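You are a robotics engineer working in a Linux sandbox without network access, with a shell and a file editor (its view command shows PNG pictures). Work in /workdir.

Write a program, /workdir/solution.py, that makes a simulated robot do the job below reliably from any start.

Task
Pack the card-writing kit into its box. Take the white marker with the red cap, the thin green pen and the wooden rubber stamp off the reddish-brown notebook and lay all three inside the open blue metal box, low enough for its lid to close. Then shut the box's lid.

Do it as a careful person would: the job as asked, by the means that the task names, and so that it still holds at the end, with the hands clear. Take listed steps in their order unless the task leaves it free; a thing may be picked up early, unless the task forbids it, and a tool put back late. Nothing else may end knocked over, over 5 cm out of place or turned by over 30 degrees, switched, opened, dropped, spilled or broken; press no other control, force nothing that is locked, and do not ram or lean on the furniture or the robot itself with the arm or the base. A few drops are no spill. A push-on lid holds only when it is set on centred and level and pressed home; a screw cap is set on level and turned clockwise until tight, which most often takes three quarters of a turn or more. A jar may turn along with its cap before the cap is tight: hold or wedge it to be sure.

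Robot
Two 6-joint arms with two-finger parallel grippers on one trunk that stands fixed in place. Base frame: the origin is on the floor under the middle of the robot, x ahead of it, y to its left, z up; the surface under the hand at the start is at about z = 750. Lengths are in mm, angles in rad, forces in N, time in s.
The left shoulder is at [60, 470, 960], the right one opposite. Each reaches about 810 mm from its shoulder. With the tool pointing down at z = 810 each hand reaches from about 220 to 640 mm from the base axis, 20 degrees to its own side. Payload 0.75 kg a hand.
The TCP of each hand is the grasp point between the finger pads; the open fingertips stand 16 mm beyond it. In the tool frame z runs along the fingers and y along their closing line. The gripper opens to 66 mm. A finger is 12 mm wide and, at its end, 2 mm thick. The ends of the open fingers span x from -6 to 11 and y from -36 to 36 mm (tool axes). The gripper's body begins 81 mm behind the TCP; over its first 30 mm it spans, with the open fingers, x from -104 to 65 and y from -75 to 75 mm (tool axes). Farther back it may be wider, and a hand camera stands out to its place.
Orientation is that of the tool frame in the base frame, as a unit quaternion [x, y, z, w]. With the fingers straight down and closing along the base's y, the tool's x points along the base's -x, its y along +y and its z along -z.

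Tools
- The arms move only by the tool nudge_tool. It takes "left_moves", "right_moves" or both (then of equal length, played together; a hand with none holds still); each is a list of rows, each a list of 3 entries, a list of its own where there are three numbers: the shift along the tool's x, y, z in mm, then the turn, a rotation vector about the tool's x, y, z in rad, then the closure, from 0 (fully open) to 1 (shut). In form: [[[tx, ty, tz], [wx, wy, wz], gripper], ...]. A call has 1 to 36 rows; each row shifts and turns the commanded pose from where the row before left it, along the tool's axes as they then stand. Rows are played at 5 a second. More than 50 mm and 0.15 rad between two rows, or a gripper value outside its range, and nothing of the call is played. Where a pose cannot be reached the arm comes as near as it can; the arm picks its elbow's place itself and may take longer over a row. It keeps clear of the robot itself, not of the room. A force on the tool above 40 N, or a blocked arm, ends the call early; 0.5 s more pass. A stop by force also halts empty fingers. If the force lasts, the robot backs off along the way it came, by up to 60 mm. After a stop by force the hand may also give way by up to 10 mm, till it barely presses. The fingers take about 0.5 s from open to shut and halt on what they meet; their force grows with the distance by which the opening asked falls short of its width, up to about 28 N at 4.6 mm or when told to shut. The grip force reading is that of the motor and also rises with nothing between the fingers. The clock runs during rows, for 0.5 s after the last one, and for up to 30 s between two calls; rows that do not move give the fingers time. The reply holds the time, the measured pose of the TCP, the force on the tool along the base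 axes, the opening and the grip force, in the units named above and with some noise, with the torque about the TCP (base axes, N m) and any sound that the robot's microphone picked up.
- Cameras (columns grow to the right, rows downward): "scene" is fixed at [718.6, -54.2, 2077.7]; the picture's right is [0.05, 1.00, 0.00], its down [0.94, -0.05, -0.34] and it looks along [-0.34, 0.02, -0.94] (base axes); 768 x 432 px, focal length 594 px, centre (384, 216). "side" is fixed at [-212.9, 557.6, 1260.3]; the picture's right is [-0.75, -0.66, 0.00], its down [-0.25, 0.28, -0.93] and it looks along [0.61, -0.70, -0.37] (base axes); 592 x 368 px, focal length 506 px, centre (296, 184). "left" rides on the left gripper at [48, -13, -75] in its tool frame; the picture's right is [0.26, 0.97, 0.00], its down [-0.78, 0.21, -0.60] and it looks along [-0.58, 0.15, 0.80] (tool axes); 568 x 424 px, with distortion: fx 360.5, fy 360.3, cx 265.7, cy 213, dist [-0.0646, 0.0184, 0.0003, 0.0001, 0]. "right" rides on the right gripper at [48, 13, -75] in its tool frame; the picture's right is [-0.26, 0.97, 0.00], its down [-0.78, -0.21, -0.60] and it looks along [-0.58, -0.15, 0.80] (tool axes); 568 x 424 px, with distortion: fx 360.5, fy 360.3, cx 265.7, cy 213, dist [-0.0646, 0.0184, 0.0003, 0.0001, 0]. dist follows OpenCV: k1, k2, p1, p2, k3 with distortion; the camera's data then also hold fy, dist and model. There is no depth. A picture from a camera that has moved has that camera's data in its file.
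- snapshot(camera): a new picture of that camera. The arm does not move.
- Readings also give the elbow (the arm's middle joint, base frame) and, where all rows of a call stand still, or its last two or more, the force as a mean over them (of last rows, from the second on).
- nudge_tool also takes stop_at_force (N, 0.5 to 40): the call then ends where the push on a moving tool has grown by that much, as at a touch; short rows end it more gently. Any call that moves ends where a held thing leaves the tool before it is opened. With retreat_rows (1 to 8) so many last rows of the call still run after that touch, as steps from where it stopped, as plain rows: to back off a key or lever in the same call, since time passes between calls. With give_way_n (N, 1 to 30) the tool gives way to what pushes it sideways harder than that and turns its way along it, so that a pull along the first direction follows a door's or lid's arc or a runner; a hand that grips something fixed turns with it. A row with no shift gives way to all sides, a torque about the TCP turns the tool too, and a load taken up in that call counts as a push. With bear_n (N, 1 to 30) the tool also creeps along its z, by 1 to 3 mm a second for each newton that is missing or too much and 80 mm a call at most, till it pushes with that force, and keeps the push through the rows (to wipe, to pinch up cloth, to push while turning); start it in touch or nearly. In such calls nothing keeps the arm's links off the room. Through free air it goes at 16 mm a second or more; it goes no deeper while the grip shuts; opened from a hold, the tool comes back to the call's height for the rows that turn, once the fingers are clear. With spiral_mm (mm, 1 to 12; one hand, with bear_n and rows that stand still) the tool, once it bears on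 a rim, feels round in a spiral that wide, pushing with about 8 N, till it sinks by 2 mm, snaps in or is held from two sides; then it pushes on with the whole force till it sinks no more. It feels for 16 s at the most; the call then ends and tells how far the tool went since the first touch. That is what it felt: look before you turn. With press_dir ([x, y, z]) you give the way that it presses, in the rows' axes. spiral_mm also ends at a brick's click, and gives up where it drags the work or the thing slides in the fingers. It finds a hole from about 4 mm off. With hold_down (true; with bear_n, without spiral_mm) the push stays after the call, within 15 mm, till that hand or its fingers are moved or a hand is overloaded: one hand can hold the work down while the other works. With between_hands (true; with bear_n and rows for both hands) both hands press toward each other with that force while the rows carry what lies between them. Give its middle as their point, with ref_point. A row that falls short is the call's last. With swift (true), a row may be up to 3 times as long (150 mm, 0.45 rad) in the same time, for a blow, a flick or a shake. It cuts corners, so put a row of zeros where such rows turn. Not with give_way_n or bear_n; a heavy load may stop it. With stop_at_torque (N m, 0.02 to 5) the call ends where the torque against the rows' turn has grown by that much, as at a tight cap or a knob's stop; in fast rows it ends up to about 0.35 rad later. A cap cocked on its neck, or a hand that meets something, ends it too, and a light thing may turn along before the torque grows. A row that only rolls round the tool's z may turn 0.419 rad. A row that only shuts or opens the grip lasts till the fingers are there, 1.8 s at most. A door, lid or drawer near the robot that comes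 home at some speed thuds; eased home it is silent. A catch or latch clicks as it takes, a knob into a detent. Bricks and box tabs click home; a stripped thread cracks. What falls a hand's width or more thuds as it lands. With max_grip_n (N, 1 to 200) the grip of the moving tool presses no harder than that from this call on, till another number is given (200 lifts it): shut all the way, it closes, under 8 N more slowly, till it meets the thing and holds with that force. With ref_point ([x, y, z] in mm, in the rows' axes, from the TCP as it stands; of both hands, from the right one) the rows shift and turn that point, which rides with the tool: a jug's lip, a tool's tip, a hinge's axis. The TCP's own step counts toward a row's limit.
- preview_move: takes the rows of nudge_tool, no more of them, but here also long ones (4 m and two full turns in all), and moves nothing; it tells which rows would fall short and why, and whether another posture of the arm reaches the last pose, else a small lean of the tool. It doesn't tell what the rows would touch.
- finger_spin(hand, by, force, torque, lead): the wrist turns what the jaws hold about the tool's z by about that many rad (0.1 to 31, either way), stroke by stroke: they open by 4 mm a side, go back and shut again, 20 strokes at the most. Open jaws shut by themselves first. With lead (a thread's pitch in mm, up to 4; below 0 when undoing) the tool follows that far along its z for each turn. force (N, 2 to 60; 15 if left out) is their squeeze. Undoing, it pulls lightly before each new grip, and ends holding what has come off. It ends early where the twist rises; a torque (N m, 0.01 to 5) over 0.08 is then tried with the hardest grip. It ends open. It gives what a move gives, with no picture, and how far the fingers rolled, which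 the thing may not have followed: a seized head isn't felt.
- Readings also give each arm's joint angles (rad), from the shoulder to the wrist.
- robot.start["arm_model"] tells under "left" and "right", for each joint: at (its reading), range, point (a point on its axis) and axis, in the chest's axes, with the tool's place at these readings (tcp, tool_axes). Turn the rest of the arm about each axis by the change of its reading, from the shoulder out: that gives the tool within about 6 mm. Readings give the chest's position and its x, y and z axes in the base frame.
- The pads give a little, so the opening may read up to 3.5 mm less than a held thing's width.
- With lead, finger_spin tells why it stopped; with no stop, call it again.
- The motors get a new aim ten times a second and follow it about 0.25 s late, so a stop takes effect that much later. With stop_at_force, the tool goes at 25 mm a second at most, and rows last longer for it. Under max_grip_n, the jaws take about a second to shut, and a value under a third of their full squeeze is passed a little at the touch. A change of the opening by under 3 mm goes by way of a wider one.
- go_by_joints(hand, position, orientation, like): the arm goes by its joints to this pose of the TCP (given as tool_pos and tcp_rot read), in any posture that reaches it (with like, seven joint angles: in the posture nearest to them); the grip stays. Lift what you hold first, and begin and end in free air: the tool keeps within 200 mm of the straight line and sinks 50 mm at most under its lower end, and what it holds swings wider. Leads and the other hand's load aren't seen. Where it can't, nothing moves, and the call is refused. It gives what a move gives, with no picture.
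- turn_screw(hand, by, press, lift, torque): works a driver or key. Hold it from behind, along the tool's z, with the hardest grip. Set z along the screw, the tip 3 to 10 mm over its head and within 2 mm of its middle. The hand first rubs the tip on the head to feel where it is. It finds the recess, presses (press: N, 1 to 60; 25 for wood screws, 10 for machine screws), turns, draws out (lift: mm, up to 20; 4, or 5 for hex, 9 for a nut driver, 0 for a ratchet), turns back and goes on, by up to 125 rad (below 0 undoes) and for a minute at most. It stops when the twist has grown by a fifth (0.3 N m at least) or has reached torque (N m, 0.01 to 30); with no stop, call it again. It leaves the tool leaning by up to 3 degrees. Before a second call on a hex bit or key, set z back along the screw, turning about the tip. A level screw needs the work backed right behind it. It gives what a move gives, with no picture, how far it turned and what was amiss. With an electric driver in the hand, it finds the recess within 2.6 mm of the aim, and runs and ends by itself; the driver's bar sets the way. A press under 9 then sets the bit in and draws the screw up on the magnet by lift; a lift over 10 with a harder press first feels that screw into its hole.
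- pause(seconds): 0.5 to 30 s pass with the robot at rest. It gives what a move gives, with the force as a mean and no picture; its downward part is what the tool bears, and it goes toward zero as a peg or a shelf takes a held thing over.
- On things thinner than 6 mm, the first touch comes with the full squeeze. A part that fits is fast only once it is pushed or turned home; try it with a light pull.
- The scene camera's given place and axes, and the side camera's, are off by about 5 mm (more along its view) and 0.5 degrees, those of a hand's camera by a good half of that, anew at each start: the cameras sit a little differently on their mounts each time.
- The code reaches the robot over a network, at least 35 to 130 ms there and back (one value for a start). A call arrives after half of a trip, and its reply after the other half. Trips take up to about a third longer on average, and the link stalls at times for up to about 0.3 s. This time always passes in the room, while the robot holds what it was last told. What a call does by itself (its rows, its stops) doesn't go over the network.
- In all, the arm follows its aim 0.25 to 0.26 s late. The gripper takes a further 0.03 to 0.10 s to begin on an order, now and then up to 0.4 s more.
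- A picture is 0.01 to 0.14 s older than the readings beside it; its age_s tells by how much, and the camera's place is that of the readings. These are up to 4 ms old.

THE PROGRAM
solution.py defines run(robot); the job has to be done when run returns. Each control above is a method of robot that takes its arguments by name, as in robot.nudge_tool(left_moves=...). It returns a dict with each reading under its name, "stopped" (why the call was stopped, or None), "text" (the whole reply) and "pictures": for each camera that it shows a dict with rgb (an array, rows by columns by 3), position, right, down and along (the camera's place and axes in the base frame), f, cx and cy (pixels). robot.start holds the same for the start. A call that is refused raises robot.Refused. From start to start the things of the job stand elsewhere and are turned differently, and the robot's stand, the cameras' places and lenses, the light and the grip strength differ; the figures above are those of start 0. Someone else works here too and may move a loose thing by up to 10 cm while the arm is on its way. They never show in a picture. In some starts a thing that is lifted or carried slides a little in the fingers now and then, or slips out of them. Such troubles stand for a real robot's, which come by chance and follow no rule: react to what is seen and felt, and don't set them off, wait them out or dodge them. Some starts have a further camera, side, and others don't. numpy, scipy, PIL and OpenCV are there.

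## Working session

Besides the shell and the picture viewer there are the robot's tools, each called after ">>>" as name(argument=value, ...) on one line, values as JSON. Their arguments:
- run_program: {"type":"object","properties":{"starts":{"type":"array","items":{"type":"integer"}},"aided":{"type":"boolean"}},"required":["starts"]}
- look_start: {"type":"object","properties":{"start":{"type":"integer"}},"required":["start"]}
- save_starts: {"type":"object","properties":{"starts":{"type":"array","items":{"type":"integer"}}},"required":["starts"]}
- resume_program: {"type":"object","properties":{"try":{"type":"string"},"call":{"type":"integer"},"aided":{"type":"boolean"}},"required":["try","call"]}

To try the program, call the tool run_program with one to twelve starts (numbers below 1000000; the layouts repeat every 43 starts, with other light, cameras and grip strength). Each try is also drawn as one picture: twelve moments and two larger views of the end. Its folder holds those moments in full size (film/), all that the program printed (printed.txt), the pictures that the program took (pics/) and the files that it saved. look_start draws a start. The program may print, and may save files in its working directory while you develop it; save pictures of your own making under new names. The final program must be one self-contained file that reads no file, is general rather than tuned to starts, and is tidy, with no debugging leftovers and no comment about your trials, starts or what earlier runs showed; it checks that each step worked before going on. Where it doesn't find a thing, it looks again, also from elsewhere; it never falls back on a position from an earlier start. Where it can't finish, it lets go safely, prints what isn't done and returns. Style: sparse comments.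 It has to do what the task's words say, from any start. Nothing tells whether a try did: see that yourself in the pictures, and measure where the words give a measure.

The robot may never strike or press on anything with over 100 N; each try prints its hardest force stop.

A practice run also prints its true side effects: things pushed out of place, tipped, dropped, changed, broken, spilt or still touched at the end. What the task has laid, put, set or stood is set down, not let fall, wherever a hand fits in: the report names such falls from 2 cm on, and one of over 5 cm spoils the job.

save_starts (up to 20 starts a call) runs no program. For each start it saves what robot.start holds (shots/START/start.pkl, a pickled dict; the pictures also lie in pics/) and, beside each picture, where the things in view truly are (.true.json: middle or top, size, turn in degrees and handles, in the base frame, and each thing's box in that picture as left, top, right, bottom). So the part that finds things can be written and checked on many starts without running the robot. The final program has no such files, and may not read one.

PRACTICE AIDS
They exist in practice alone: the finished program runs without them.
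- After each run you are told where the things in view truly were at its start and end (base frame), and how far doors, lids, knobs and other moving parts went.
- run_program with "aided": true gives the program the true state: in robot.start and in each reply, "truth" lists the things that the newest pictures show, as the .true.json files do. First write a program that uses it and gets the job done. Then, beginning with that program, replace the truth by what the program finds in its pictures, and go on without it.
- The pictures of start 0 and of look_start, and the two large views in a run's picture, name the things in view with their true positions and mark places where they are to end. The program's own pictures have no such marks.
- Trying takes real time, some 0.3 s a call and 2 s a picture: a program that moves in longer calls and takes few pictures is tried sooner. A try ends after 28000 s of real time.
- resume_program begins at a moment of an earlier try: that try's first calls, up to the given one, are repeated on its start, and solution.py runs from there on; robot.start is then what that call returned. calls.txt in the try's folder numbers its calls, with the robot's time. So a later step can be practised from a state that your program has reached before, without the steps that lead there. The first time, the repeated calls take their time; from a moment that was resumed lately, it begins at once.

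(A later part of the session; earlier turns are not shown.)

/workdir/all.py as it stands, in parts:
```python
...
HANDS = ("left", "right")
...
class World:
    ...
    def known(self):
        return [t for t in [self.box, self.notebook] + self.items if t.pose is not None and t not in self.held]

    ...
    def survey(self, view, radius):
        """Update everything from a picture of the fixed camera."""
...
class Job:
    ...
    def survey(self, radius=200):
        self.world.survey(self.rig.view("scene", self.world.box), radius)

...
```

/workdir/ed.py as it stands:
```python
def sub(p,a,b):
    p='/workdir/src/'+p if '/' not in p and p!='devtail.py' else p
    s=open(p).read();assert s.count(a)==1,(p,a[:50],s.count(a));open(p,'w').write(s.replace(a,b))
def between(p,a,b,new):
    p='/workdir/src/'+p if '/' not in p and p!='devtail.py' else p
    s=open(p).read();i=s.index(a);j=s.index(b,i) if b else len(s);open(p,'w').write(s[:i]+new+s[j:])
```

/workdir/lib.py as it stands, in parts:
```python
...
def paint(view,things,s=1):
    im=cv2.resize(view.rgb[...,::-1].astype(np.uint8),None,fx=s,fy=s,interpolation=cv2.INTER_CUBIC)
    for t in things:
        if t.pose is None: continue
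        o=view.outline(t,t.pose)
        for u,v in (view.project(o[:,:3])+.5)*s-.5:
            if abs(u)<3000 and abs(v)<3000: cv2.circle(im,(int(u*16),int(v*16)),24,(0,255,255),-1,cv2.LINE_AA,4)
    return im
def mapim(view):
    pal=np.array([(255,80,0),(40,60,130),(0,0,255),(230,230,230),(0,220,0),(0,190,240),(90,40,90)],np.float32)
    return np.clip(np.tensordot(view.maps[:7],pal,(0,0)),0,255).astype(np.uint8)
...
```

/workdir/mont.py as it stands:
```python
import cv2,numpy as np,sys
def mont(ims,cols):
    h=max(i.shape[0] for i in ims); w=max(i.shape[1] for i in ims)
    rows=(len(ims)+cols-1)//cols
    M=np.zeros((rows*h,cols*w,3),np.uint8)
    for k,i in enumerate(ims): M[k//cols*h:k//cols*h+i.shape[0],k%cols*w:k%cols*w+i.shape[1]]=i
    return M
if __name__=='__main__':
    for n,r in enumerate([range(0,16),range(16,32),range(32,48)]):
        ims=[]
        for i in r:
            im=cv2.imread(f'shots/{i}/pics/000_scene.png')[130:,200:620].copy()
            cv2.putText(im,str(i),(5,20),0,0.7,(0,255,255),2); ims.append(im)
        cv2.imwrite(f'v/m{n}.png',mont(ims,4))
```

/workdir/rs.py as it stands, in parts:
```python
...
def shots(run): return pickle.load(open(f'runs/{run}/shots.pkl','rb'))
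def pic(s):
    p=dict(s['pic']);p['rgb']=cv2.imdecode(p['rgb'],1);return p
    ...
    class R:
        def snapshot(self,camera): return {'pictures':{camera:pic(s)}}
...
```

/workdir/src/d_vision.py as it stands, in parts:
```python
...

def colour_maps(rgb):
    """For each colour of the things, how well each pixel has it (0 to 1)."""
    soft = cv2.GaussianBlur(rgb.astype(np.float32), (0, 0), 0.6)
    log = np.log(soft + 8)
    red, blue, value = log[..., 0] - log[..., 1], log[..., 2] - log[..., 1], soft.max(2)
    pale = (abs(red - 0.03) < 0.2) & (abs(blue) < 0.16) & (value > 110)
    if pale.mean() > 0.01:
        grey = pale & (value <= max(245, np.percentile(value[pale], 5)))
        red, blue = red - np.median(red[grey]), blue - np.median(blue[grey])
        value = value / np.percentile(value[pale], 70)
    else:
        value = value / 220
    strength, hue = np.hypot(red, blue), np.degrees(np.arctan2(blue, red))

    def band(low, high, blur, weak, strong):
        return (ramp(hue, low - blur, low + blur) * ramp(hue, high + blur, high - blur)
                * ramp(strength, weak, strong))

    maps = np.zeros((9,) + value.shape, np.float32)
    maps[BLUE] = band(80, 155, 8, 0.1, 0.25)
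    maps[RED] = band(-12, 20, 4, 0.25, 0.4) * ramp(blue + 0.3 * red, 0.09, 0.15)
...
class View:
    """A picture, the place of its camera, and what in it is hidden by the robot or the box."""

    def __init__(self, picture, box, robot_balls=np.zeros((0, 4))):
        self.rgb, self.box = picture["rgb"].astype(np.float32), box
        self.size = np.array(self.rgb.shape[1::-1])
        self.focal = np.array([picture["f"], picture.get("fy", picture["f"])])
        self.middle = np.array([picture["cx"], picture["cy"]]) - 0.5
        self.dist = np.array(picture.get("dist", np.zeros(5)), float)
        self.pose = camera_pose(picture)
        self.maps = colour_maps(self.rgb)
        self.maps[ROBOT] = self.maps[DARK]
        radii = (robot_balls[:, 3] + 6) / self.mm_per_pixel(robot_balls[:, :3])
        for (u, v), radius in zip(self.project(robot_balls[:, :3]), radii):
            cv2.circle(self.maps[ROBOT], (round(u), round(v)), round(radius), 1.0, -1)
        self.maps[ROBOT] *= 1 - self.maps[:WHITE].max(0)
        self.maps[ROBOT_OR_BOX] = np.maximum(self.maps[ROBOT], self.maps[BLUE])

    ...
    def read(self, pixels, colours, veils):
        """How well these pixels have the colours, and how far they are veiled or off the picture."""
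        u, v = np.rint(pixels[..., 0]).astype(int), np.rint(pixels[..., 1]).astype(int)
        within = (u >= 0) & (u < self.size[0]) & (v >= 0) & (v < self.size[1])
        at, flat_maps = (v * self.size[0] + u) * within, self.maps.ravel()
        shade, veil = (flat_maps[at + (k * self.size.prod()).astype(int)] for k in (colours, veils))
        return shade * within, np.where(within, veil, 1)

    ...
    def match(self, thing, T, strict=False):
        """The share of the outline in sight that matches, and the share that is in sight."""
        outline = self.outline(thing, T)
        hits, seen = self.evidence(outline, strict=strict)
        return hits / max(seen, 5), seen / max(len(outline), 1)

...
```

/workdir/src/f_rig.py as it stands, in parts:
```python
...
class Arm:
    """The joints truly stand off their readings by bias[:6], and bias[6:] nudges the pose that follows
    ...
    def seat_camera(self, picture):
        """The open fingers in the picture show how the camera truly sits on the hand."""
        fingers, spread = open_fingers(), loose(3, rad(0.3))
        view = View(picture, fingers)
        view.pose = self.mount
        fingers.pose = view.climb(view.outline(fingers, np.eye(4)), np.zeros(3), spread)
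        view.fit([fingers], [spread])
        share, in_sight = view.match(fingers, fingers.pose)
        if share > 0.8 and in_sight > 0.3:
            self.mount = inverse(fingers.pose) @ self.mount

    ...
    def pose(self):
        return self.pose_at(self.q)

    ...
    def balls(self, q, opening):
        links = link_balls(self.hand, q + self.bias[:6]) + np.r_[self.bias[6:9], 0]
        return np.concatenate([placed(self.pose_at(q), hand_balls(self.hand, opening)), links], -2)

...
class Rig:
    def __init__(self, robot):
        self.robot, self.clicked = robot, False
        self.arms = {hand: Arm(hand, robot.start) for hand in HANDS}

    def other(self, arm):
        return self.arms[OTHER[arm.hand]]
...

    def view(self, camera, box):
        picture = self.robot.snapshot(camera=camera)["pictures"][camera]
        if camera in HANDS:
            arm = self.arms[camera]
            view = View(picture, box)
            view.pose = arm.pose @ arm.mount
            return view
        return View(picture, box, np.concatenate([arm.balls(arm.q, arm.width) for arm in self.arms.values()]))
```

```bash
cd /workdir; cat src/g_plan.py
```

```text
# ---------------------------------------------------------------- planning

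AMPLE, HOPELESS = 26.0, -25.0
PASS_COST = 7.0
FINGERTIP = DOWN @ shift(x=-PAD_MIDDLE, z=-TIP)
Move = namedtuple("Move", "score pose way index")
Pass = namedtuple("Pass", "score giver_pose take")


def backed(T, way, distance):
    return moved(T, np.multiply.outer(distance, way))


def opening_for(grip):
    return min(grip.width + 28, FULL_OPEN)


def on_lid(box, angle, x, back):
    """Fingertip frames on the lid's outer face, back mm from its front edge; they keep the box's axes."""
    return box @ lid_frame(angle) @ shift(x, back - LID_REACH, LID_THICK) @ turn("x", angle)


class Planner:
    """Scores are the room that a move leaves, in mm and up to AMPLE, less what speaks against it.
    After a failure, whim lets other choices come first."""

    def __init__(self, rig, world):
        self.rig, self.world = rig, world
        self.whim = 0.0

    def varied(self, costs):
        return costs + RANDOM.uniform(0, self.whim, np.shape(costs))

    def room(self, arm, q, opening, item=None, grip=None, low=False, others=None, lid=True):
        """item is being handled, and held if grip is given; low lets the fingers down to the floor."""
        balls = arm.balls(q, opening)
        floor = (balls[..., FINGER_BALLS:, 2] - balls[..., FINGER_BALLS:, 3]).min(-1) - TABLE_Z - 35
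        balls[..., :FINGER_BALLS, 3] -= 7
        if grip is not None:
            load = placed(arm.pose_at(q) @ inverse(grip), item.balls - [0, 0, 0, 10])
            balls = np.concatenate([balls, load], -2)
        room = np.minimum(floor, block_gap(balls, self.world.blocks(lid)))
        if not low:
            room = np.minimum(room, (balls[..., 2] - balls[..., 3]).min(-1) - TABLE_Z - BOOK_HEIGHT)
        for thing in self.world.items:
            if thing is not item and thing in self.world.known():
                near = balls[..., :FINGER_BALLS + 18, :] if low else balls
                room = np.minimum(room, ball_gap(near, placed(thing.pose, thing.balls)) + 4)
        return room if others is None else np.minimum(room, ball_gap(balls, others))

    def comfort(self, arm, poses, *state, **options):
        q = arm.joints(poses)
        margin = leeway(q)
        score = np.full(margin.shape, -200.0)
        fit = margin > 0.02
        if fit.any():
            score[fit] = (np.minimum(self.room(arm, q[fit], *state, **options), AMPLE)
                          - 50 * np.maximum(0.16 - margin[fit], 0))
        return score

    def ranked(self, arm, poses, costs, depths, *state, **options):
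        """The best of these tool poses, each with the best way to come at it."""
        there, costs = self.comfort(arm, poses, *state, low=True, **options), self.varied(costs)
        top = np.argsort(costs - there)[:25]
        axial = -poses[top, :3, 2]
        ways = np.stack([axial * 0 + UP, (axial + UP) / norm(axial + UP)[:, None], axial], 1)
        along = moved(poses[top, None, None], ways[:, :, None] * np.array(depths)[:, None])
        on_way = self.comfort(arm, along, *state, low=True, **options).min(2) + 3
        score = np.minimum(on_way, there[top, None])
        best = (score + 0.1 * on_way - [0, 0.5, 1]).argmax(1)
        moves = [Move(score[n, w] - costs[k], poses[k], ways[n, w], k) for n, (k, w) in enumerate(zip(top, best))]
        return sorted(moves, key=lambda move: -move.score)

    def picks(self, arm, item):
        """Grips from above whose fingertips stay out of the floor and that have no wall between them."""
        poses = item.pose @ np.array([grip.pose for grip in item.picks])
        costs, openings = np.array([(grip.cost, opening_for(grip)) for grip in item.picks]).T
        moves = []
        for opening in np.unique(openings):
            tips = placed(poses, np.array([(PAD_MIDDLE, y * opening, TIP, 2) for y in np.linspace(-0.5, 0.5, 9)]))
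            clear = (tips[..., 2] - self.world.floor_under(tips[..., :3])).min(1) > -4
            sound = clear & (block_gap(tips, self.world.blocks()) > 0) & (poses[:, 2, 2] < -0.7)
            moves += self.ranked(arm, poses, costs + 500 * ~(sound & (openings == opening)),
                                 (25, 50, 80), opening, item)
        return sorted(moves, key=lambda move: -move.score)

    def crowding(self, item, balls):
        """The cost of laying the item, as these balls, on or near the others."""
        costs = 0
        for other in self.world.items:
            if other is not item and other in self.world.known():
                apart = ball_gap(balls, placed(other.pose, other.balls))
                costs = costs + np.clip(8 - apart, 0, 12) + 6 * (apart < 0)
        return costs

    def spots_in_box(self, item):
        """Poses in which the item may lie in the box, and their costs. Pens leave the middle free."""
        rod = isinstance(item, Rod)
        if rod:
            x, y, yaw = grid((-32, 0, 32), range(-54, 55, 9), (0, 180, -18, 18, 162, 198))
        else:
            x, y, yaw = grid(range(-66, 67, 22), range(-33, 34, 11), range(0, 360, 30))
        level = self.world.box.pose @ shift(x, y, BOX_FLOOR) @ turn("z", rad(yaw))
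        balls = placed(level @ item.lying[0][0], item.balls)
        inside = abs(carry(inverse(self.world.box.pose), balls[..., :3])[..., :2])
        to_wall = (BOX_HALF - 6 - inside - balls[..., 3:]).min((1, 2))
        costs = (0.6 * np.maximum(16 - to_wall, 0) + rod * 0.18 * np.maximum(45 - inside[..., 1].min(1), 0)
                 + self.crowding(item, balls))
        keep = to_wall > 6
        return (np.concatenate([level[keep] @ rest for rest, _ in item.lying]),
                np.concatenate([costs[keep] + cost for _, cost in item.lying]))

    def spots_on_notebook(self, item):
        x, y, yaw = grid((-40, 0, 40), (-40, 0, 40), range(0, 360, 30))
        level = self.world.notebook.pose @ shift(x, y, BOOK_HEIGHT) @ turn("z", rad(yaw))
        poses = np.concatenate([level @ rest for rest in [item.rests[0]] + [rest for rest, _ in item.lying]])
        balls = placed(poses, item.balls)
        inside = abs(carry(inverse(self.world.notebook.pose), balls[..., :3])[..., :2])
        return poses, np.maximum(inside - BOOK_HALF + 10, 0).max((1, 2)) + self.crowding(item, balls)

    def placing(self, arm, item, grip, spots):
        poses, costs = spots[0] @ grip.pose, spots[1]
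        upright = poses[:, 2, 2] < -0.78
        if not upright.any():
            return Move(-200, None, None, None)
        return self.ranked(arm, poses[upright], costs[upright], (25, 55, 90, 140), grip.width + 10, item, grip.pose)[0]

    def hands_apart(self, giver, grip, takes):
        """The room between the two hands while the taker comes in and the giver goes away."""
        taker = self.rig.other(giver)
        steps = shift(z=-np.array([0, 15, 35]))[:, None]
        holding = placed(grip.pose, hand_balls(giver.hand, grip.width))
        leaving = placed(grip.pose @ steps, hand_balls(giver.hand, grip.width + 16))
        poses = np.array([take.pose for take in takes])
        coming = placed(poses @ steps, np.array([hand_balls(taker.hand, opening_for(take)) for take in takes]))
        taken = placed(poses, np.array([hand_balls(taker.hand, take.width) for take in takes]))
        return np.minimum(ball_gap(coming, holding), ball_gap(taken, leaving)).min(0)

    def passing(self, giver, item, grip, onward):
        """Where the hands best meet; onward scores how well each take can then be set down."""
        taker = self.rig.other(giver)
        apart = self.hands_apart(giver, grip, item.takes)
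        worth = {k: min(AMPLE, 1.6 * apart[k] + 6, onward(take) + 4) - self.varied(take.cost)
                 for k, take in enumerate(item.takes) if apart[k] > 2}
        x, y, z, yaw, roll = grid((300, 345, 390), (-50, 0, 50), (880, 930, 980, 1030),
                                  (0, -25, 25, 180, 155, 205), (-55, -42, -30, 30, 42, 55))
        middle = item.balls[:, :3].mean(0)
        places = shift(x, y, z) @ turn("z", rad(yaw)) @ turn("x", rad(roll)) @ shift(*-middle)
        giving = self.comfort(giver, places @ grip.pose @ shift(z=-np.array([0, 70]))[:, None], grip.width + 16, item)
        giving = np.minimum(giving.min(0), self.comfort(giver, places @ grip.pose, grip.width, item, grip.pose))
        costs = self.varied((z - 880) / 40 + abs(x - 360) / 40 + np.maximum(self.world.brink - x, 0) / 5)
        top = np.argsort(costs - giving)[:150]
        best = Pass(-200, None, None)
        for k in sorted(worth, key=worth.get, reverse=True)[:8]:
            take = item.takes[k]
            poses = places[top] @ take.pose @ shift(z=-np.array([0, 70]))[:, None]
            taking = self.comfort(taker, poses, opening_for(take), item).min(0)
            looks_down = -(poses[0] @ taker.mount)[:, 2, 2]
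            clutter = 8 * (1 - looks_down) + 30 * np.maximum(0.6 - looks_down, 0)
            score = np.minimum(giving[top], taking) - costs[top] - clutter + worth[k] - AMPLE + 4
            if score.max() > best.score:
                best = Pass(score.max(), places[top[score.argmax()]] @ grip.pose, take)
        return best

    def onward(self, arm, item, spots):
        known = {}

        def score(take):
            grip = take._replace(pose=item.regarded(take.pose))
            key = (grip.pose.round(2) + 0.0).tobytes()
            if key not in known:
                known[key] = self.placing(arm, item, grip, spots).score
            return known[key]
        return score

    def delivering(self, arm, item, grip, spots, onward):
        """The score of the best way from this grip into the box, and its pass if it has one."""
        direct = self.placing(arm, item, grip, spots).score
        if direct < AMPLE - PASS_COST - 4:
            meeting = self.passing(arm, item, grip, onward)
            if meeting.score - PASS_COST > direct:
                return meeting.score - PASS_COST, meeting
        return direct, None

    def fetching(self, item):
        """The arm and pick that start the best way into the box."""
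        spots, best = self.spots_in_box(item), (-np.inf,)
        for arm in self.rig.arms.values():
            onward = self.onward(self.rig.other(arm), item, spots)
            for pick in self.picks(arm, item)[:14]:
                if pick.score < -5 - self.whim or 1.5 * pick.score + AMPLE < best[0]:
                    break
                rest = self.delivering(arm, item, item.picks[pick.index], spots, onward)[0]
                if rest > HOPELESS and 1.5 * pick.score + rest > best[0]:
                    best = 1.5 * pick.score + rest, arm, pick
        if len(best) == 1:
            raise Trouble(f"no hand gets the {item.name} into the box")
        return best[1:]

    def pressing(self):
        """The arm and the move that bring shut fingertips down on the front of the closed lid."""
        x, back, yaw, tilt = grid((-85, -60, 60, 85), (20, 40, 60), range(0, 360, 30), (0, 20))
        poses = on_lid(self.world.box.pose, 0, x, back) @ turn("z", rad(yaw)) @ turn("y", rad(tilt)) @ FINGERTIP
        costs = abs(x) / 30 + back / 8 + tilt / 5
        moves = {arm: self.ranked(arm, poses, costs, (25, 60), 0, lid=False)[0] for arm in self.rig.arms.values()}
        arm = max(moves, key=lambda each: moves[each].score + 5 * each.joints(moves[each].pose)[2])
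        if moves[arm].score < 0:
            raise Trouble("no hand reaches the lid")
        return arm, moves[arm]

    def lowering(self):
        """The arm and the tool poses by which shut fingers come down behind the lid and tip it over."""
        start = self.world.lid_angle
        angles = np.linspace(start + rad(18), max(start - rad(55), 0), 8)[:, None]
        x, lean, heading, roll = grid((-100, -70, 70, 100), (20, 40, 60, 80), range(0, 360, 30), range(0, 360, 45))
        stance = turn("z", rad(heading)) @ turn("y", rad(lean)) @ turn("z", rad(roll)) @ FINGERTIP
        poses = on_lid(self.world.box.pose, angles, x, 32) @ stance
        lid = [block(np.eye(4), (-123, -LID_REACH, -1), (123, 0, LID_THICK)),
               block(np.eye(4), (-55, -100, 0), (55, -74, 46))]
        in_lid = inverse(self.world.box.pose @ lid_frame(np.minimum(angles, start))) @ poses
        best = (-np.inf,)
        for arm in self.rig.arms.values():
            balls = placed(in_lid, hand_balls(arm.hand, 0))
            play = np.minimum(block_gap(balls[0], lid) + 8, block_gap(balls[..., FINGER_BALLS - 8:, :], lid).min(0) + 14)
            there = self.comfort(arm, np.concatenate([poses, backed(poses[[0, -1]], UP, 55)]), 0, lid=False).min(0)
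            score = np.minimum(there, play) - self.varied(lean / 10 + abs(x) / 40)
            score[abs(np.diff(arm.joints(poses), axis=0)).max((0, 2)) > 0.5] = -200
            if score.max() > best[0]:
                best = score.max(), arm, poses[:, score.argmax()]
        if best[0] < 0:
            raise Trouble("no hand reaches the lid")
        return best[1:]

    def lookouts(self, spot):
        """Arms and poses from which a hand's camera sees the spot from various sides."""
        for yaw in rad([0, 70, -70, 140, -140]):
            back, z = grid((80, 130, 190), (1000, 1050))
            poses = shift(spot[0], spot[1], z) @ turn("z", yaw) @ shift(-back) @ DOWN
            scores = {arm: self.comfort(arm, poses, FULL_OPEN) for arm in self.rig.arms.values()}
            arm = max(scores, key=lambda each: scores[each].max())
            if scores[arm].max() > 15:
                yield arm, poses[scores[arm].argmax()]

    def vantage(self, arm, T, balls, most):
        """The tool pose T, slid to its camera's side to bring the balls into the picture if there is room."""
        beyond = placed(inverse(T), balls)[:, [0, 3]].sum(1).max() - 20
        poses = T @ shift(x=np.linspace(np.clip(beyond, 0, most), 0, 4))
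        room = self.comfort(arm, poses, FULL_OPEN, others=self.surroundings(arm)[1])
        return poses[(np.minimum(room, 16) - np.arange(4)).argmax()]

    def surroundings(self, arm):
        """How the arm's hand stands, and the other arm as balls."""
        other = self.rig.other(arm)
        others = other.balls(other.q, other.width)
        if other.load:
            others = np.vstack([others, placed(other.load_pose, other.load.balls)])
        return (max(arm.width, arm.opening), arm.load, arm.grip and arm.grip.pose), others

    def way_out(self, arm):
        """The end of a short straight retreat, or None if the hand stands in the clear."""
        state, others = self.surroundings(arm)
        if self.room(arm, arm.q, *state, others=others) > 30:
            return None
        axial = -arm.pose[:3, 2]
        ways = np.array([axial, (axial + UP) / norm(axial + UP), UP])
        poses = moved(arm.pose, ways[:, None] * np.array([15, 35, 70])[:, None])
        return poses[self.comfort(arm, poses, *state, low=True, others=others).sum(1).argmax(), -1]

    def route(self, arm, goal):
        """A fine joint path to the goal that keeps clear of everything."""
        state, others = self.surroundings(arm)
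        start, end = arm.q, arm.joints(goal)
        if leeway(end) < -0.03:
            raise Trouble(f"the {arm.hand} arm doesn't reach there")
        ends = self.room(arm, np.array([start, end]), *state, others=others)

        def through(vias, count):
            t = np.linspace(0, 1, count)[:, None]
            a, b = vias[..., :1, :], vias[..., 1:, :]
            return (1 - t) ** 3 * start + 3 * t * (1 - t) * ((1 - t) * a + t * b) + t ** 3 * end

        def judge(vias):
            q = through(vias, 36)
            poses = arm.pose_at(q)
            tips = poses[..., :3, 3]
            way = np.concatenate([0 * tips[:, :1, 0], norm(np.diff(tips, axis=1)).cumsum(1)], 1)
            wanted = np.minimum(np.minimum(ends[0] + 0.3 * way, ends[1] + 0.3 * (way[:, -1:] - way)), 35)
            lack = np.maximum(wanted - self.room(arm, q, *state, others=others), 0)
            beyond = np.maximum(-leeway(q) - 0.03, 0).max(1)
            cost = way[:, -1] + 60 * norm(np.diff(q, axis=1)).sum(1) + 5000 * beyond
            if arm.load:
                cost += 8 * np.maximum(self.world.brink - (poses @ inverse(arm.grip.pose))[..., 0, 3], 0).mean(1)
            return cost + 25 * lack.max(1) + 100 * lack.mean(1), lack.max(1)

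        best = straight = start + np.outer([1 / 3, 2 / 3], end - start)
        if arm.load or judge(best[None])[1][0] > 4:
            trials = np.array([straight + [0, -back, -up, 0, up + back, 0]
                               for back in (0, 0.2, 0.5) for up in (0, 0.2, 0.45)])
            for scale in (0.3, 0.25, 0.2, 0.15, 0.1, 0.07, 0.05, 0.03):
                cost, lack = judge(trials)
                best, short = trials[cost.argmin()], lack[cost.argmin()]
                trials = np.concatenate([best[None], best + RANDOM.normal(0, scale, (40, 2, 6))])
            if short > 22:
                raise Trouble(f"the {arm.hand} arm finds no free way")
        return through(best, 100)[1:]
```

```bash
cd /workdir; cat src/h_job.py; cat devtail.py; cat rs.py; cat x1.py; cat lg.sh; cat mock.py
```

```text
# ---------------------------------------------------------------- the job

TRIES = 6


class Job:
    def __init__(self, robot):
        self.rig, self.world = Rig(robot), World()
        self.planner = Planner(self.rig, self.world)
        self.arms = list(self.rig.arms.values())
        self.failures = dict.fromkeys(self.world.items + [self.world.box], 0)
        self.subject, self.fallen, self.shut = self.world.box, set(), False

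    def travel(self, arm, goal):
        self.rig.follow(arm, self.planner.route(arm, goal), 26 if arm.load else 36)

    def park(self, arm):
        """Wait beside the work, out of the fixed camera's way and with the hand's camera on it."""
        side = SIDE[arm.hand]
        goal = shift(215, 300 * side, 1070) @ turn("z", -side * rad(55)) @ DOWN
        arm.opening = FULL_OPEN
        if differs(arm.pose, goal, 45, 0.5):
            self.travel(arm, goal)

    def survey(self, radius=200):
        self.world.survey(self.rig.view("scene", self.world.box), radius)

    def check_box(self, planned):
        self.survey()
        if differs(planned, self.world.box.pose, 6, rad(3)):
            raise Trouble("the box has moved")

    def look(self, arm, wanted=()):
        """Take a picture with the hand's camera and learn from it where that hand truly is."""
        view = self.rig.view(arm.hand, self.world.box)
        return view, arm.learn(lambda expected, spread: self.world.align(view, expected, spread, wanted))

    def overview(self):
        for arm in self.arms:
            self.park(arm)
        view = self.rig.view("scene", self.world.box)
        if self.world.box.pose is not None:
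            self.world.gauge_lid(view)
        self.world.survey(view, 200)

    def find(self, thing, closely=False):
        """Look farther afield, and then with the hands' cameras from all sides until the thing is plain."""
        if thing.pose is None:
            self.survey(450)
        if thing.pose is not None and not closely:
            return
        best, found = 0, thing.pose
        for arm, goal in self.planner.lookouts(self.world.last_seen.get(thing, (400, 0))):
            self.park(self.rig.other(arm))
            self.travel(arm, goal)
            thing.pose = None
            view, _ = self.look(arm, [thing])
            clarity = 0 if thing.pose is None else np.prod(view.match(thing, thing.pose, strict=True))
            if clarity > best:
                best, found = clarity, thing.pose
            thing.pose = found
            if best > (0.8 if isinstance(thing, Stamp) else 0.4):
                break
        if thing.pose is None:
            raise Trouble(f"the {thing.name} is not to be seen")

    def hold(self, arm, item, grip, way_back):
        """Shut the fingers and check that the item is between them."""
        self.rig.set_opening(arm, 0)
        if abs(arm.width - grip.width + 1.5) > 6:
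            self.rig.set_opening(arm, opening_for(grip))
            self.rig.glide(arm, [backed(arm.pose, way_back, 75)])
            raise Trouble(f"the {arm.hand} hand missed the {item.name}")
        x, _, z = (inverse(item.pose @ grip.pose) @ arm.pose)[:3, 3]
        arm.load, arm.grip = item, grip._replace(pose=item.regarded(grip.pose @ shift(x, 0, z)))
        self.world.held.add(item)

    def forget_load(self, arm):
        item, arm.load, arm.grip = arm.load, None, None
        self.world.held.discard(item)
        self.world.last_seen[item] = arm.pose[:3, 3]

    def pick(self, item):
        arm, move = self.planner.fetching(item)
        rig, grip, box = self.rig, item.picks[move.index], self.world.box.pose
        goal, planned = move.pose, item.pose
        self.park(rig.other(arm))
        arm.opening = opening_for(grip)
        self.travel(arm, backed(goal, move.way, 80))
        self.check_box(box)
        for heights in ((50, 32), (9,)):
            self.look(arm, [item])
            if item.pose is not None and isinstance(item, Stamp):
                item.pose = min(item.pose @ turn("z", np.array([0, np.pi])), key=lambda T: norm(gap(planned, T)[3:]))
            if item.pose is None or differs(planned, item.pose, 14, rad(14)):
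                raise Trouble(f"the {item.name} is not where it was")
            goal = item.pose @ grip.pose
            rig.glide(arm, backed(goal, move.way, np.array(heights)), 10, 9 if heights[-1] < 10 else np.inf)
        tips = carry(goal, [(PAD_MIDDLE, side * arm.opening / 2, TIP) for side in (1, -1)])
        if (tips[:, 2] - self.world.floor_under(tips)).min() < 5:
            rig.approach(arm, [backed(goal, UP, 4)])
            rig.feel_down(arm, 12)
        else:
            rig.approach(arm, [goal])
        self.hold(arm, item, grip, move.way)
        lifted = backed(arm.pose, UP, 10)
        rig.glide(arm, [lifted, backed(lifted, move.way, 65)])

    def measure_load(self, giver, taker):
        """Find the held item in the picture of the other hand's camera. It may have swung between the pads."""
        item, pivot, axis = giver.load, giver.pose[:3, 3], giver.pose[:3, 1]
        view, _ = self.look(taker)
        spread = loose(5, rad(2.5)) + block_diag(np.zeros((3, 3)), np.outer(axis, axis) * rad(12) ** 2)
        lever = np.eye(6)
        lever[:3, 3:] = np.cross(giver.load_pose[:3, 3] - pivot, np.eye(3))
        for width, needed in ((1, 0.75), (4, 0.65), (1, 0.5)):
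            item.pose = giver.load_pose
            for scale, blur in ((width, 2), (0.3, 1)):
                item.pose = view.climb(view.outline(item, item.pose), pivot, spread * scale, 1000, blur) @ item.pose
            view.fit([item], [lever @ spread @ lever.T])
            share, in_sight = view.match(item, item.pose)
            if share > needed and in_sight > 0.15:
                giver.grip = giver.grip._replace(pose=inverse(item.pose) @ giver.pose)
                return
        raise Trouble(f"the {item.name} is not to be seen in the {giver.hand} hand")

    def pass_over(self, giver, meeting):
        rig, item, take = self.rig, giver.load, meeting.take
        taker = rig.other(giver)
        self.park(taker)
        self.travel(giver, meeting.giver_pose)
        planned, balls = giver.load_pose @ take.pose, placed(giver.load_pose, item.balls)
        self.travel(taker, self.planner.vantage(taker, planned @ shift(z=-70), balls, 35))
        self.measure_load(giver, taker)
        goal = item.pose @ take.pose
        if self.planner.hands_apart(giver, giver.grip, [take])[0] < -2 or differs(planned, goal, 35, rad(20)):
            raise Trouble(f"the {item.name} has shifted in the fingers")
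        taker.opening = opening_for(take)
        rig.glide(taker, goal @ shift(z=-np.array([60, 36])), 10)
        rig.approach(taker, goal @ shift(z=-np.array([14, 0])))
        self.hold(taker, item, take, -taker.pose[:3, 2])
        width, giver.load, giver.grip = giver.grip.width, None, None
        rig.set_opening(giver, width + 16)
        rig.glide(giver, [giver.pose @ shift(z=-70)])
        self.park(giver)
        rig.set_opening(taker, 0)
        return taker

    def set_down(self, arm, spots):
        rig, item, grip, box = self.rig, arm.load, arm.grip, self.world.box.pose
        move = self.planner.placing(arm, item, grip, spots)
        if move.score < HOPELESS:
            raise Trouble(f"the {arm.hand} hand finds no place for the {item.name}")
        self.park(rig.other(arm))
        self.travel(arm, backed(move.pose, move.way, 140))
        self.check_box(box)
        rig.glide(arm, [backed(move.pose, move.way, 85)])
        self.check_box(box)
        above = backed(move.pose, UP, 12)
        rig.approach(arm, [backed(above, move.way, 45), backed(above, move.way, 15), above])
        rig.feel_down(arm, 22)
        self.forget_load(arm)
        item.pose = item.at_rest(move.pose @ inverse(grip.pose))
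        rig.set_opening(arm, grip.width + 10)
        clear = backed(move.pose, move.way, np.array([90, 140]))
        lookout = self.planner.vantage(arm, clear[-1], placed(item.pose, item.balls), 60)
        rig.glide(arm, [backed(arm.pose, UP, 20), *clear, lookout])
        rig.set_opening(arm, FULL_OPEN)
        view, _ = self.look(arm, [item])
        share, in_sight = (0, 1) if item.pose is None else view.match(item, item.pose)
        if share < 0.3 and in_sight > 0.4:
            item.pose = None
            raise Trouble(f"the {item.name} is not where it was laid")

    def deliver(self, arm):
        item, planner = arm.load, self.planner
        spots = planner.spots_in_box(item)
        onward = planner.onward(self.rig.other(arm), item, spots)
        score, meeting = planner.delivering(arm, item, arm.grip, spots, onward)
        if score < HOPELESS or self.failures[item] >= TRIES:
            self.set_down(arm, planner.spots_on_notebook(item))
            raise Trouble(f"the {item.name} had to be put back")
        if meeting:
            arm = self.pass_over(arm, meeting)
        self.set_down(arm, planner.spots_in_box(item))

    def lower_lid(self):
        """Tip the lid slowly past its balance; its own weight takes it down into its catch."""
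        arm, poses = self.planner.lowering()
        rig, box = self.rig, self.world.box.pose
        arm.opening, rig.clicked = 0, False
        self.travel(arm, backed(poses[0], UP, 55))
        self.check_box(box)
        rig.glide(arm, [backed(poses[0], UP, 35)])
        rig.approach(arm, poses[:1])
        rig.glide(arm, poses[1:], 7)
        rig.glide(arm, [backed(poses[-1], UP, 55)])
        self.world.set_lid(0)
        self.overview()
        if self.world.lid_open:
            raise Trouble("the lid has not come down")

    def press_lid(self):
        """Press the lid home, until it clicks or is felt to lie level with the rim."""
        arm, move = self.planner.pressing()
        rig, box = self.rig, self.world.box.pose
        arm.opening = 0
        self.travel(arm, backed(move.pose, move.way, 60))
        self.check_box(box)
        rig.glide(arm, [backed(move.pose, UP, 16)], 8)
        height = rig.feel_down(arm, 30)
        rig.glide(arm, [backed(arm.pose, move.way, 60)])
        if not rig.clicked and (height is None or height > move.pose[2, 3] + 10):
            raise Trouble("the lid does not lie on the rim")

    def close_box(self):
        if self.world.lid_open:
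            self.lower_lid()
        if not self.rig.clicked:
            self.press_lid()
        self.shut = True

    def due(self, item):
        """What fell into the box is taken up once more and laid down properly."""
        return not self.world.packed(item) or (item in self.fallen and self.failures[item] < TRIES)

    def step(self):
        """Do the next part of the job, going by what is seen and felt. False when nothing is left to try."""
        world = self.world
        for arm in self.arms:
            if arm.load:
                self.subject = arm.load
                self.deliver(arm)
                return True
        self.overview()
        if self.shut or self.failures[world.box] >= TRIES:
            return False
        self.subject = world.box
        self.find(world.box)
        self.find(world.notebook)
        waiting = [item for item in world.items if self.due(item)]
        if not waiting:
            self.close_box()
            return True
        waiting = [item for item in waiting if self.failures[item] < TRIES]
        if not waiting or not world.lid_open:
            return False
        self.subject = item = waiting[0]
        for arm in self.arms:
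            self.look(arm)
        self.find(item, closely=isinstance(item, Stamp) and (item.toppled or self.failures[item] > 0))
        if self.due(item):
            self.fallen.discard(item)
            self.pick(item)
        return True

    def recover(self):
        """See what the hands still hold, and draw them back into the clear."""
        self.failures[self.subject] += 1
        self.planner.whim = 2.0 * (self.failures[self.subject] - 1)
        for arm in self.arms:
            if arm.load:
                with suppress(Trouble):
                    self.rig.set_opening(arm, 0)
                if arm.width < 3:
                    arm.load.pose = None
                    self.fallen.add(arm.load)
                    self.forget_load(arm)
        for arm in sorted(self.arms, key=lambda each: bool(each.load)):
            goal = self.planner.way_out(arm)
            if goal is not None:
                with suppress(Trouble):
                    self.rig.glide(arm, [goal], 10)

    def undone(self):
        left = [f"the {item.name} is not in the box" for item in self.world.items if not self.world.packed(item)]
        return left + ["the lid is not shut"] * (not self.shut)


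def run(robot):
    job = Job(robot)
    for _ in range(60):
        try:
            if not job.step():
                break
        except Trouble as trouble:
            print(f"Trying again: {trouble}.")
            job.recover()
    undone = job.undone()
    print("Not done: " + "; ".join(undone) + "." if undone else "The kit is packed and the lid is shut.")


# ---- development only
import pickle, time, traceback, faulthandler
np.set_printoptions(precision=1, suppress=True, linewidth=220)
_LOG = open('log.txt', 'w'); _S = {'t': 0.0, 'n': 0, 'calls': 0, 'truth': {}, 'shots': [], 'dump': lambda: None}
def say(*a): print('%5.1f c%d' % (_S['t'], _S['calls']), *a, file=_LOG, flush=True)
def six(x): return np.r_[x[:3], np.degrees(x[3:])]
def desc(T):
    if T is None: return 'None'
    return '(%.0f %.0f %.0f) tilt%.0f yaw%.0f' % (*T[:3, 3], np.degrees(np.arccos(np.clip(abs(T[2, 2]), 0, 1))), np.degrees(np.arctan2(-T[1, 0], -T[0, 0])))
class Spy:
    def __init__(s, robot): s.r = robot; s.start = robot.start; s.Refused = robot.Refused
    def __getattr__(s, name):
        def call(**k):
            r = getattr(s.r, name)(**k); _S['calls'] += 1
            _S['t'] = r.get('time', _S['t'])
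            extra = [l for l in r['text'].split('\n') if l and not l.startswith(('left', 'right', 'chest', 'time', 'stops so far', 'truth'))]
            if name != 'snapshot':
                _S['last'] = r
                if extra or r['stopped']: say('   TEXT', r['stopped'], extra)
            else: _S['pic'] = (k['camera'], r['pictures'][k['camera']])
            if r.get('truth') and name == 'snapshot':
                tr = r['truth']; tr = tr['things'] if isinstance(tr, dict) and 'things' in tr else tr
                _S['truth'] = {t['name']: t for t in tr}
            return r
        return call
def wrap(cls, name, before=None, after=None):
    f = getattr(cls, name)
    def g(self, *a, **k):
        if before: before(self, *a, **k)
        out = f(self, *a, **k)
        if after: after(self, out, *a, **k)
        return out
    setattr(cls, name, g)
def keep(view, things, tag):
    im = view.rgb[..., ::-1].astype(np.uint8).copy()
    for t in things:
        if t.pose is None: continue
        for u, v in view.project(view.outline(t, t.pose)[:, :3]):
            if abs(u) < 3000 and abs(v) < 3000: cv2.circle(im, (int(u * 16), int(v * 16)), 12 if tag == 'scene' else 22, (0, 255, 255), -1, cv2.LINE_AA, 4)
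    cv2.putText(im, 'c%d %s' % (_S['calls'], tag), (105 if tag == 'scene' else 5, 18), 0, .6, (255, 0, 255), 2)
    cv2.imwrite('o%03d_%s.jpg' % (_S['calls'], tag), im)
def _state(job):
    return dict(calls=_S['calls'], poses={t.name: t.pose for t in [job.world.box, job.world.notebook] + job.world.items}, held=[t.name for t in job.world.held], lid=job.world.lid_angle,
                last_seen={t.name: p for t, p in job.world.last_seen.items()}, keep_out=job.world.keep_out,
                arms={h: dict(vars(a), doubt=a.doubt.copy(), load=a.load and a.load.name, grip=a.grip and tuple(a.grip)) for h, a in job.rig.arms.items()})
def _view(self, out, *a): _S['view'] = out; _S['pre'] = _state(_S['job'])
wrap(Rig, 'view', after=_view)
wrap(Job, '__init__', before=lambda job, robot: _S.update(job=job), after=lambda job, out, robot: say('mounts', *[a.mount[:3, 3] - (inverse(a.reading) @ camera_pose(robot.start['pictures'][a.hand]))[:3, 3] for a in job.arms]))
def _shot(kind):
    pic = dict(_S['pic'][1]); pic['rgb'] = cv2.imencode('.png', pic['rgb'])[1]
    _S['shots'].append(dict(_S['pre'], kind=kind, camera=_S['pic'][0], pic=pic, truth=_S['truth'], post=_state(_S['job'])))
def _look(job, out, arm, wanted=()):
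    v = _S['view']; _shot('look'); pre = _S['pre']['arms'][arm.hand]['bias']
    was = nudged(tool_pose(arm.hand, arm.q + pre[:6]), pre[6:])
    say('look', arm.hand, out[1], desc(arm.pose), 'innov', six(gap(was, arm.pose)), 'dq', np.degrees(arm.bias[:6]), 'c', six(arm.bias[6:]), ' '.join('%s %.2f/%.2f' % (t.name[0], *v.match(t, t.pose)) for t in job.world.known()))
    for t in wanted: say('     ', t.name, desc(t.pose))
    keep(v, job.world.known(), arm.hand)
wrap(Job, 'look', None, _look)
_N = {'cash box': 'b', 'cash box lid': 'l', 'notebook': 'n', 'marker pen': 'm', 'pen': 'p', 'rubber stamp': 's'}
def _survey(w, out, v, *a, **k):
    _shot('survey')
    say('survey lid %.0f' % np.degrees(w.lid_angle), ' | '.join('%s %s %.2f/%.2f' % (t.name[0], desc(t.pose), *v.match(t, t.pose)) for t in w.known()))
    if _S['truth']: say('   truth', ' | '.join('%s (%.0f %.0f %.0f) %s' % (s, *_S['truth'][n]['centre'], _S['truth'][n].get('yaw')) for n, s in _N.items() if n in _S['truth']))
    keep(v, w.known(), 'scene')
wrap(World, 'survey', None, _survey)
def _ml0(job, giver, taker): _S['was'] = giver.load_pose
def _ml(job, out, giver, taker):
    it = giver.load; x = gap(_S['was'], it.pose); R = taker.pose[:3, :3].T
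    say('load', it.name, 'moved in taker axes', R @ x[:3], np.degrees(R @ x[3:]), '%.2f/%.2f' % _S['view'].match(it, it.pose)); keep(_S['view'], [it] + job.world.known(), taker.hand); _S['shots'][-1].update(kind='load', post=_state(job))
wrap(Job, 'measure_load', _ml0, _ml)
def _follow(rig, out, arm, path, speed, most=0): say('   follow', arm.hand[0], desc(arm.pose), 'miss', six(gap(tool_pose(arm.hand, path[-1]), arm.reading)), 'w', arm.width, 'F', _S['last'][arm.hand + '_force'])
wrap(Rig, 'follow', after=_follow)
wrap(Rig, 'raise_aim', after=lambda rig, out, arm, o: say('   step %.1f' % o, arm.pose[:3, 3], 'F', _S['last'][arm.hand + '_force']))
wrap(Rig, 'set_opening', after=lambda rig, out, arm, o: say('   opening', arm.hand[0], o, arm.width, _S['last'][arm.hand + '_gripper_force']))
def _fetch(p, out, item):
    arm, pick = out; say('PLAN', item.name, arm.hand, 'pick %.0f' % pick.score, desc(pick.pose))
wrap(Planner, 'fetching', after=_fetch)
wrap(Planner, 'lowering', after=lambda p, out: say('PLAN lid', out[0].hand, len(out[1]), desc(out[1][0]), desc(out[1][-1])))
wrap(Planner, 'pressing', after=lambda p, out: say('PLAN press', out[0].hand, desc(out[1].pose)))
wrap(Job, 'pass_over', before=lambda job, arm, m: say('PASS', arm.hand, '%.0f' % m.score, desc(m.giver_pose)))
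wrap(Job, 'set_down', before=lambda job, arm, s: say('SET_DOWN', arm.hand))
wrap(Job, 'hold', after=lambda job, out, arm, item, grip, w: say('HOLD', arm.hand, 'off', six(gap(np.eye(4), inverse(item.pose @ grip.pose) @ arm.pose))))
wrap(Job, 'forget_load', before=lambda job, arm: say('LET GO', desc(arm.load_pose)))
_ti = Trouble.__init__
def _trouble(self, *a): say('TROUBLE', *a); Exception.__init__(self, *a)
Trouble.__init__ = _trouble
_run = run
def run(robot):
    t0 = time.time(); faulthandler.dump_traceback_later(3600, exit=True, file=_LOG)
    try: _run(Spy(robot))
    except Exception: say(traceback.format_exc()); print(traceback.format_exc()[-600:])
    finally:
        faulthandler.cancel_dump_traceback_later(); pickle.dump(_S["shots"], open('shots.pkl', 'wb')); print('sim %.0f s, real %.0f s, cpu %.0f s, %d calls' % (_S['t'], time.time() - t0, time.process_time(), _S['calls']))
from lib import *
def shots(run): return pickle.load(open(f'runs/{run}/shots.pkl','rb'))
def pic(s):
    p=dict(s['pic']);p['rgb']=cv2.imdecode(p['rgb'],1);return p
def restore(run,s,which=None):
    """A job in the state of this shot."""
    job=Job(Fake(dev.load(int(run.split('start')[1])%43)[0]));w=job.world;st=s[which] if which else s
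    things={t.name:t for t in [w.box,w.notebook]+w.items}
    for n,T in st['poses'].items(): things[n].pose=T
    w.held={things[n] for n in st['held']};w.lid_angle=st['lid'];w.box.parts=box_parts(w.lid_angle)
    w.last_seen={things[n]:p for n,p in st['last_seen'].items()};w.keep_out=st['keep_out']
    for h,a in st['arms'].items():
        arm=job.rig.arms[h];vars(arm).update(a);arm.doubt=a['doubt'].copy()
        arm.load=a['load'] and things[a['load']];arm.grip=a['grip'] and Grip(*a['grip'])
    class R:
        def snapshot(self,camera): return {'pictures':{camera:pic(s)}}
    job.rig.robot=R()
    return job,things
def at(run,c): return [s for s in shots(run) if s['calls']==c][0]
# first survey, repeated with different random draws, on every run's first picture
from rs import *
import sys,glob
reps=int(sys.argv[1]);bad=0;n=0;t0=time.time()
for d in sorted(sum([glob.glob('runs/'+p) for p in sys.argv[2:]],[])):
    run=d.split('/')[1];s=shots(run)[0];_,T=dev.load(int(run.split('start')[1])%43)
    job,th=restore(run,s);v=job.rig.view('scene',job.world.box)
    for r in range(reps):
        w=World();v=job.rig.view("scene",w.box);w.survey(v,200);n+=1
        out=[]
        for t in [w.box,w.notebook]+w.items:
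            if t.pose is None: out.append(t.name+' none');continue
            e=t.pose[:3,3]-truepose(t.name,T)[:3,3]
            if norm(e[:2])>24 or abs(e[2])>3: out.append('%s %s %.2f/%.2f'%(t.name,e,*v.match(t,t.pose)))
        if out: bad+=1;print(run,r,out,flush=True)
print(bad,'of',n,'%.0f s'%(time.time()-t0))
#!/bin/bash
# lg.sh run lo hi [pattern to drop]
awk -v lo=$2 -v hi=$3 '{c=substr($2,2)+0; if(c>=lo&&c<=hi)print}' runs/$1/log.txt | grep -vE "${4:-^XXX}" | sed 's/  */ /g' | cut -c1-${W:-210}
# logic smoke test: ideal arms, no vision
from lib import *
import sys
class Mock:
    class Refused(Exception): pass
    def __init__(s,start):
        s.start=start;s.T={h:pose(Rotation.from_quat(start[h+'_tcp_rot']).as_matrix(),start[h+'_tool_pos']) for h in HANDS};s.w={h:66. for h in HANDS};s.n=0;s.rows=0
    def nudge_tool(s,**k):
        (key,rows),=k.items();h=key.split('_')[0];s.n+=1;s.rows+=len(rows);assert 1<=len(rows)<=36
        for t,w,c in rows:
            assert norm(np.array(t))<=50 and norm(np.array(w))<=.15,(t,w)
            s.T[h]=s.T[h]@pose(cv2.Rodrigues(np.array(w,float))[0],t);s.w[h]=66*(1-c)
        r={'stopped':None,'text':''}
        for g in HANDS:
            r[g+'_tcp_rot']=Rotation.from_matrix(s.T[g][:3,:3]).as_quat();r[g+'_tool_pos']=s.T[g][:3,3].copy();r[g+'_grip_width']=max(s.w[g],s.width.get(g,0))
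        return r
    width={}
import lib;lib.aim_range=lambda q:(q,q)
def hold(f):
    def g(job,arm,item,grip,way): job.rig.robot.width[arm.hand]=grip.width-2;return f(job,arm,item,grip,way)
    return g
Job.hold=hold(Job.hold);Job.look=lambda *a,**k:(type("V",(),{"match":lambda *a:(1,1)})(),True);World.survey=World.gauge_lid=Rig.view=lambda *a,**k:None
def ml(job,giver,taker): giver.load.pose=giver.load_pose
Job.measure_load=ml
Rig.feel_down=lambda rig,arm,most:rig.raise_aim(arm,-most/2-1)
init=Job.__init__
for i in map(int,sys.argv[1:]):
    s,T=dev.load(i)
    def ji(job,robot):
        init(job,robot);w=job.world
        for t in [w.box,w.notebook]+w.items:t.pose=truepose(t.name,T)
        w.fence()
    Job.__init__=ji;m=Mock(s);t0=time.time();run(m);print(i,m.n,'calls',m.rows,'rows %.0f s'%(time.time()-t0),flush=True)
```

```bash
cd /workdir; cp -r src src_v7; cat ed.py; cat lib.py; python3 - <<'EOF'
from ed import *
import inspect
print(inspect.signature(sub))
EOF
```

```text
def sub(p,a,b):
    p='/workdir/src/'+p if '/' not in p and p!='devtail.py' else p
    s=open(p).read();assert s.count(a)==1,(p,a[:50],s.count(a));open(p,'w').write(s.replace(a,b))
def between(p,a,b,new):
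    p='/workdir/src/'+p if '/' not in p and p!='devtail.py' else p
    s=open(p).read();i=s.index(a);j=s.index(b,i) if b else len(s);open(p,'w').write(s[:i]+new+s[j:])
import glob
exec(compile(''.join(open(f).read() for f in sorted(glob.glob('/workdir/src/*.py'))),'all.py','exec'))
open('/workdir/all.py','w').write(''.join(open(f).read() for f in sorted(glob.glob('/workdir/src/*.py'))))
import dev,time,pickle
from mont import mont
np.set_printoptions(precision=1,suppress=True,linewidth=200)
NAMES={'box':'cash box','notebook':'notebook','marker':'marker pen','pen':'pen','stamp':'rubber stamp'}
def truepose(name,T):
    t=T[NAMES[name]];c=t['centre'];y=rad(t['yaw'])
    if name=='box':return shift(c[0],c[1],750)@turn('z',y)
    if name=='notebook':return shift(c[0],c[1],750)@turn('z',y+np.pi/2)
    if name=='stamp':return shift(c[0],c[1],764)@turn('z',np.pi/2)
    return shift(c[0],c[1],764+(9.2 if name=='marker' else 5.2))@turn('z',np.pi/2)
def paint(view,things,s=1):
    im=cv2.resize(view.rgb[...,::-1].astype(np.uint8),None,fx=s,fy=s,interpolation=cv2.INTER_CUBIC)
    for t in things:
        if t.pose is None: continue
        o=view.outline(t,t.pose)
        for u,v in (view.project(o[:,:3])+.5)*s-.5:
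            if abs(u)<3000 and abs(v)<3000: cv2.circle(im,(int(u*16),int(v*16)),24,(0,255,255),-1,cv2.LINE_AA,4)
    return im
def mapim(view):
    pal=np.array([(255,80,0),(40,60,130),(0,0,255),(230,230,230),(0,220,0),(0,190,240),(90,40,90)],np.float32)
    return np.clip(np.tensordot(view.maps[:7],pal,(0,0)),0,255).astype(np.uint8)
class Fake:
    def __init__(s,start): s.start=start
def truejob(i):
    s,T=dev.load(i);job=Job(Fake(s));w=job.world
    for t in [w.box,w.notebook]+w.items:t.pose=truepose(t.name,T)
    w.fence();return job,s,T
def describe(T):
    z=T[:3,2];x=-T[:3,0]
    return '(%4.0f %4.0f %4.0f) tilt%3.0f yaw%5.0f'%(*T[:3,3],np.degrees(np.arccos(-z[2])),np.degrees(np.arctan2(x[1],x[0])))
(p, a, b)
```

```bash
cd /workdir; python3 - <<'EOF'
from ed import *
between('d_vision.py','def colour_maps(rgb):','    strength, hue =','''def log_levels(rgb):
    return np.log(cv2.GaussianBlur(rgb.astype(np.float32), (0, 0), 0.6) + 8)


def colour_cast(rgb):
    """A camera's tint, as the logarithms of its gains. The commonest colour in a wide view is grey."""
    log = log_levels(rgb)[(rgb.max(2) > 40) & (rgb.max(2) < 245)]
    counts = np.histogram2d(log[:, 0] - log[:, 1], log[:, 2] - log[:, 1], 81, [(-0.405, 0.405)] * 2)[0]
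    red, blue = np.unravel_index(cv2.GaussianBlur(counts, (0, 0), 2.5).argmax(), counts.shape)
    return (np.array([red, 40, blue]) - max(red, 40, blue)) / 100


def colour_maps(rgb, cast):
    """For each colour of the things, how well each pixel has it (0 to 1)."""
    log = np.minimum(log_levels(rgb) - cast, np.log(255 + 8)).astype(np.float32)
    red, blue, value = log[..., 0] - log[..., 1], log[..., 2] - log[..., 1], np.exp(log.max(2)) - 8
    pale = (abs(red - 0.03) < 0.2) & (abs(blue) < 0.16) & (value > 110)
    if pale.mean() > 0.01:
        grey = pale & (value <= max(245, np.percentile(value[pale], 5)))
        red, blue = red - np.median(red[grey]), blue - np.median(blue[grey])
        value = value / np.percentile(value[pale], 70)
    else:
        value = value / 220
''')
sub('d_vision.py','def __init__(self, picture, box, robot_balls','def __init__(self, picture, cast, box, robot_balls')
sub('d_vision.py','colour_maps(self.rgb)','colour_maps(self.rgb, cast)')
sub('f_rig.py','view = View(picture, fingers)','view = View(picture, colour_cast(picture["rgb"]), fingers)')
sub('f_rig.py','''        self.arms = {hand: Arm(hand, robot.start) for hand in HANDS}
''','''        self.arms = {hand: Arm(hand, robot.start) for hand in HANDS}
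        self.casts = {camera: colour_cast(picture["rgb"]) for camera, picture in robot.start["pictures"].items()}
''')
between('f_rig.py','    def view(self, camera, box):',None,'''    def view(self, camera, box):
        picture, cast = self.robot.snapshot(camera=camera)["pictures"][camera], self.casts[camera]
        if camera in HANDS:
            arm = self.arms[camera]
            view = View(picture, cast, box)
            view.pose = arm.pose @ arm.mount
            return view
        return View(picture, cast, box, np.concatenate([arm.balls(arm.q, arm.width) for arm in self.arms.values()]))
''')
s=open('rs.py').read()
s=s.replace("    job.rig.robot=R()\n","    job.rig.robot=R();job.rig.casts=casts(run)\n")
s=s.replace("def restore(","""_C={}
def casts(run):
    if run not in _C:
        _C[run]={}
        for s in shots(run):
            if s['camera'] not in _C[run]: _C[run][s['camera']]=colour_cast(pic(s)['rgb'])
    return _C[run]
def restore(""")
open('rs.py','w').write(s)
EOF
cat > z3.py <<'EOF'
from rs import *
run='024_start318';S=shots(run);print([(s['calls'],s['camera']) for s in S][:14]);print(casts(run))
ims=[]
seen=set()
for s in S:
    if s['camera'] in seen: continue
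    seen.add(s['camera']);job,th=restore(run,s);v=job.rig.view(s['camera'],job.world.box)
    if s['camera']=='scene':
        w=World();v=job.rig.view('scene',w.box);w.survey(v,200)
        print([(t.name,None if t.pose is None else (t.pose[:3,3],np.round(v.match(t,t.pose),2))) for t in [w.box,w.notebook]+w.items]);a=paint(v,w.known())
    else: a=paint(v,[])
    ims.append(np.hstack([cv2.resize(a,(768,432)),cv2.resize(mapim(v),(768,432))]))
cv2.imwrite('v/a.png',np.vstack(ims))
EOF
timeout 300 python3 z3.py
```

```text
[(3, 'scene'), (4, 'scene'), (6, 'left'), (9, 'right'), (12, 'left'), (14, 'scene'), (15, 'scene'), (17, 'left'), (20, 'right'), (23, 'left'), (25, 'scene'), (26, 'scene'), (28, 'left'), (31, 'right')]
{'scene': array([ 0. , -0.2, -0.4]), 'left': array([ 0.,  0., -0.]), 'right': array([ 0. , -0.1, -0.1])}
[('box', (array([366.4, -78.8, 750. ]), array([1., 1.]))), ('notebook', (array([349. , 139.5, 750. ]), array([0.9, 0.6]))), ('marker', (array([417.8, 140.6, 773.2]), array([0.8, 0.9]))), ('pen', (array([356.4, 139. , 769.2]), array([0.9, 0.8]))), ('stamp', (array([286.2, 137.8, 764. ]), array([1. , 0.7])))]
```

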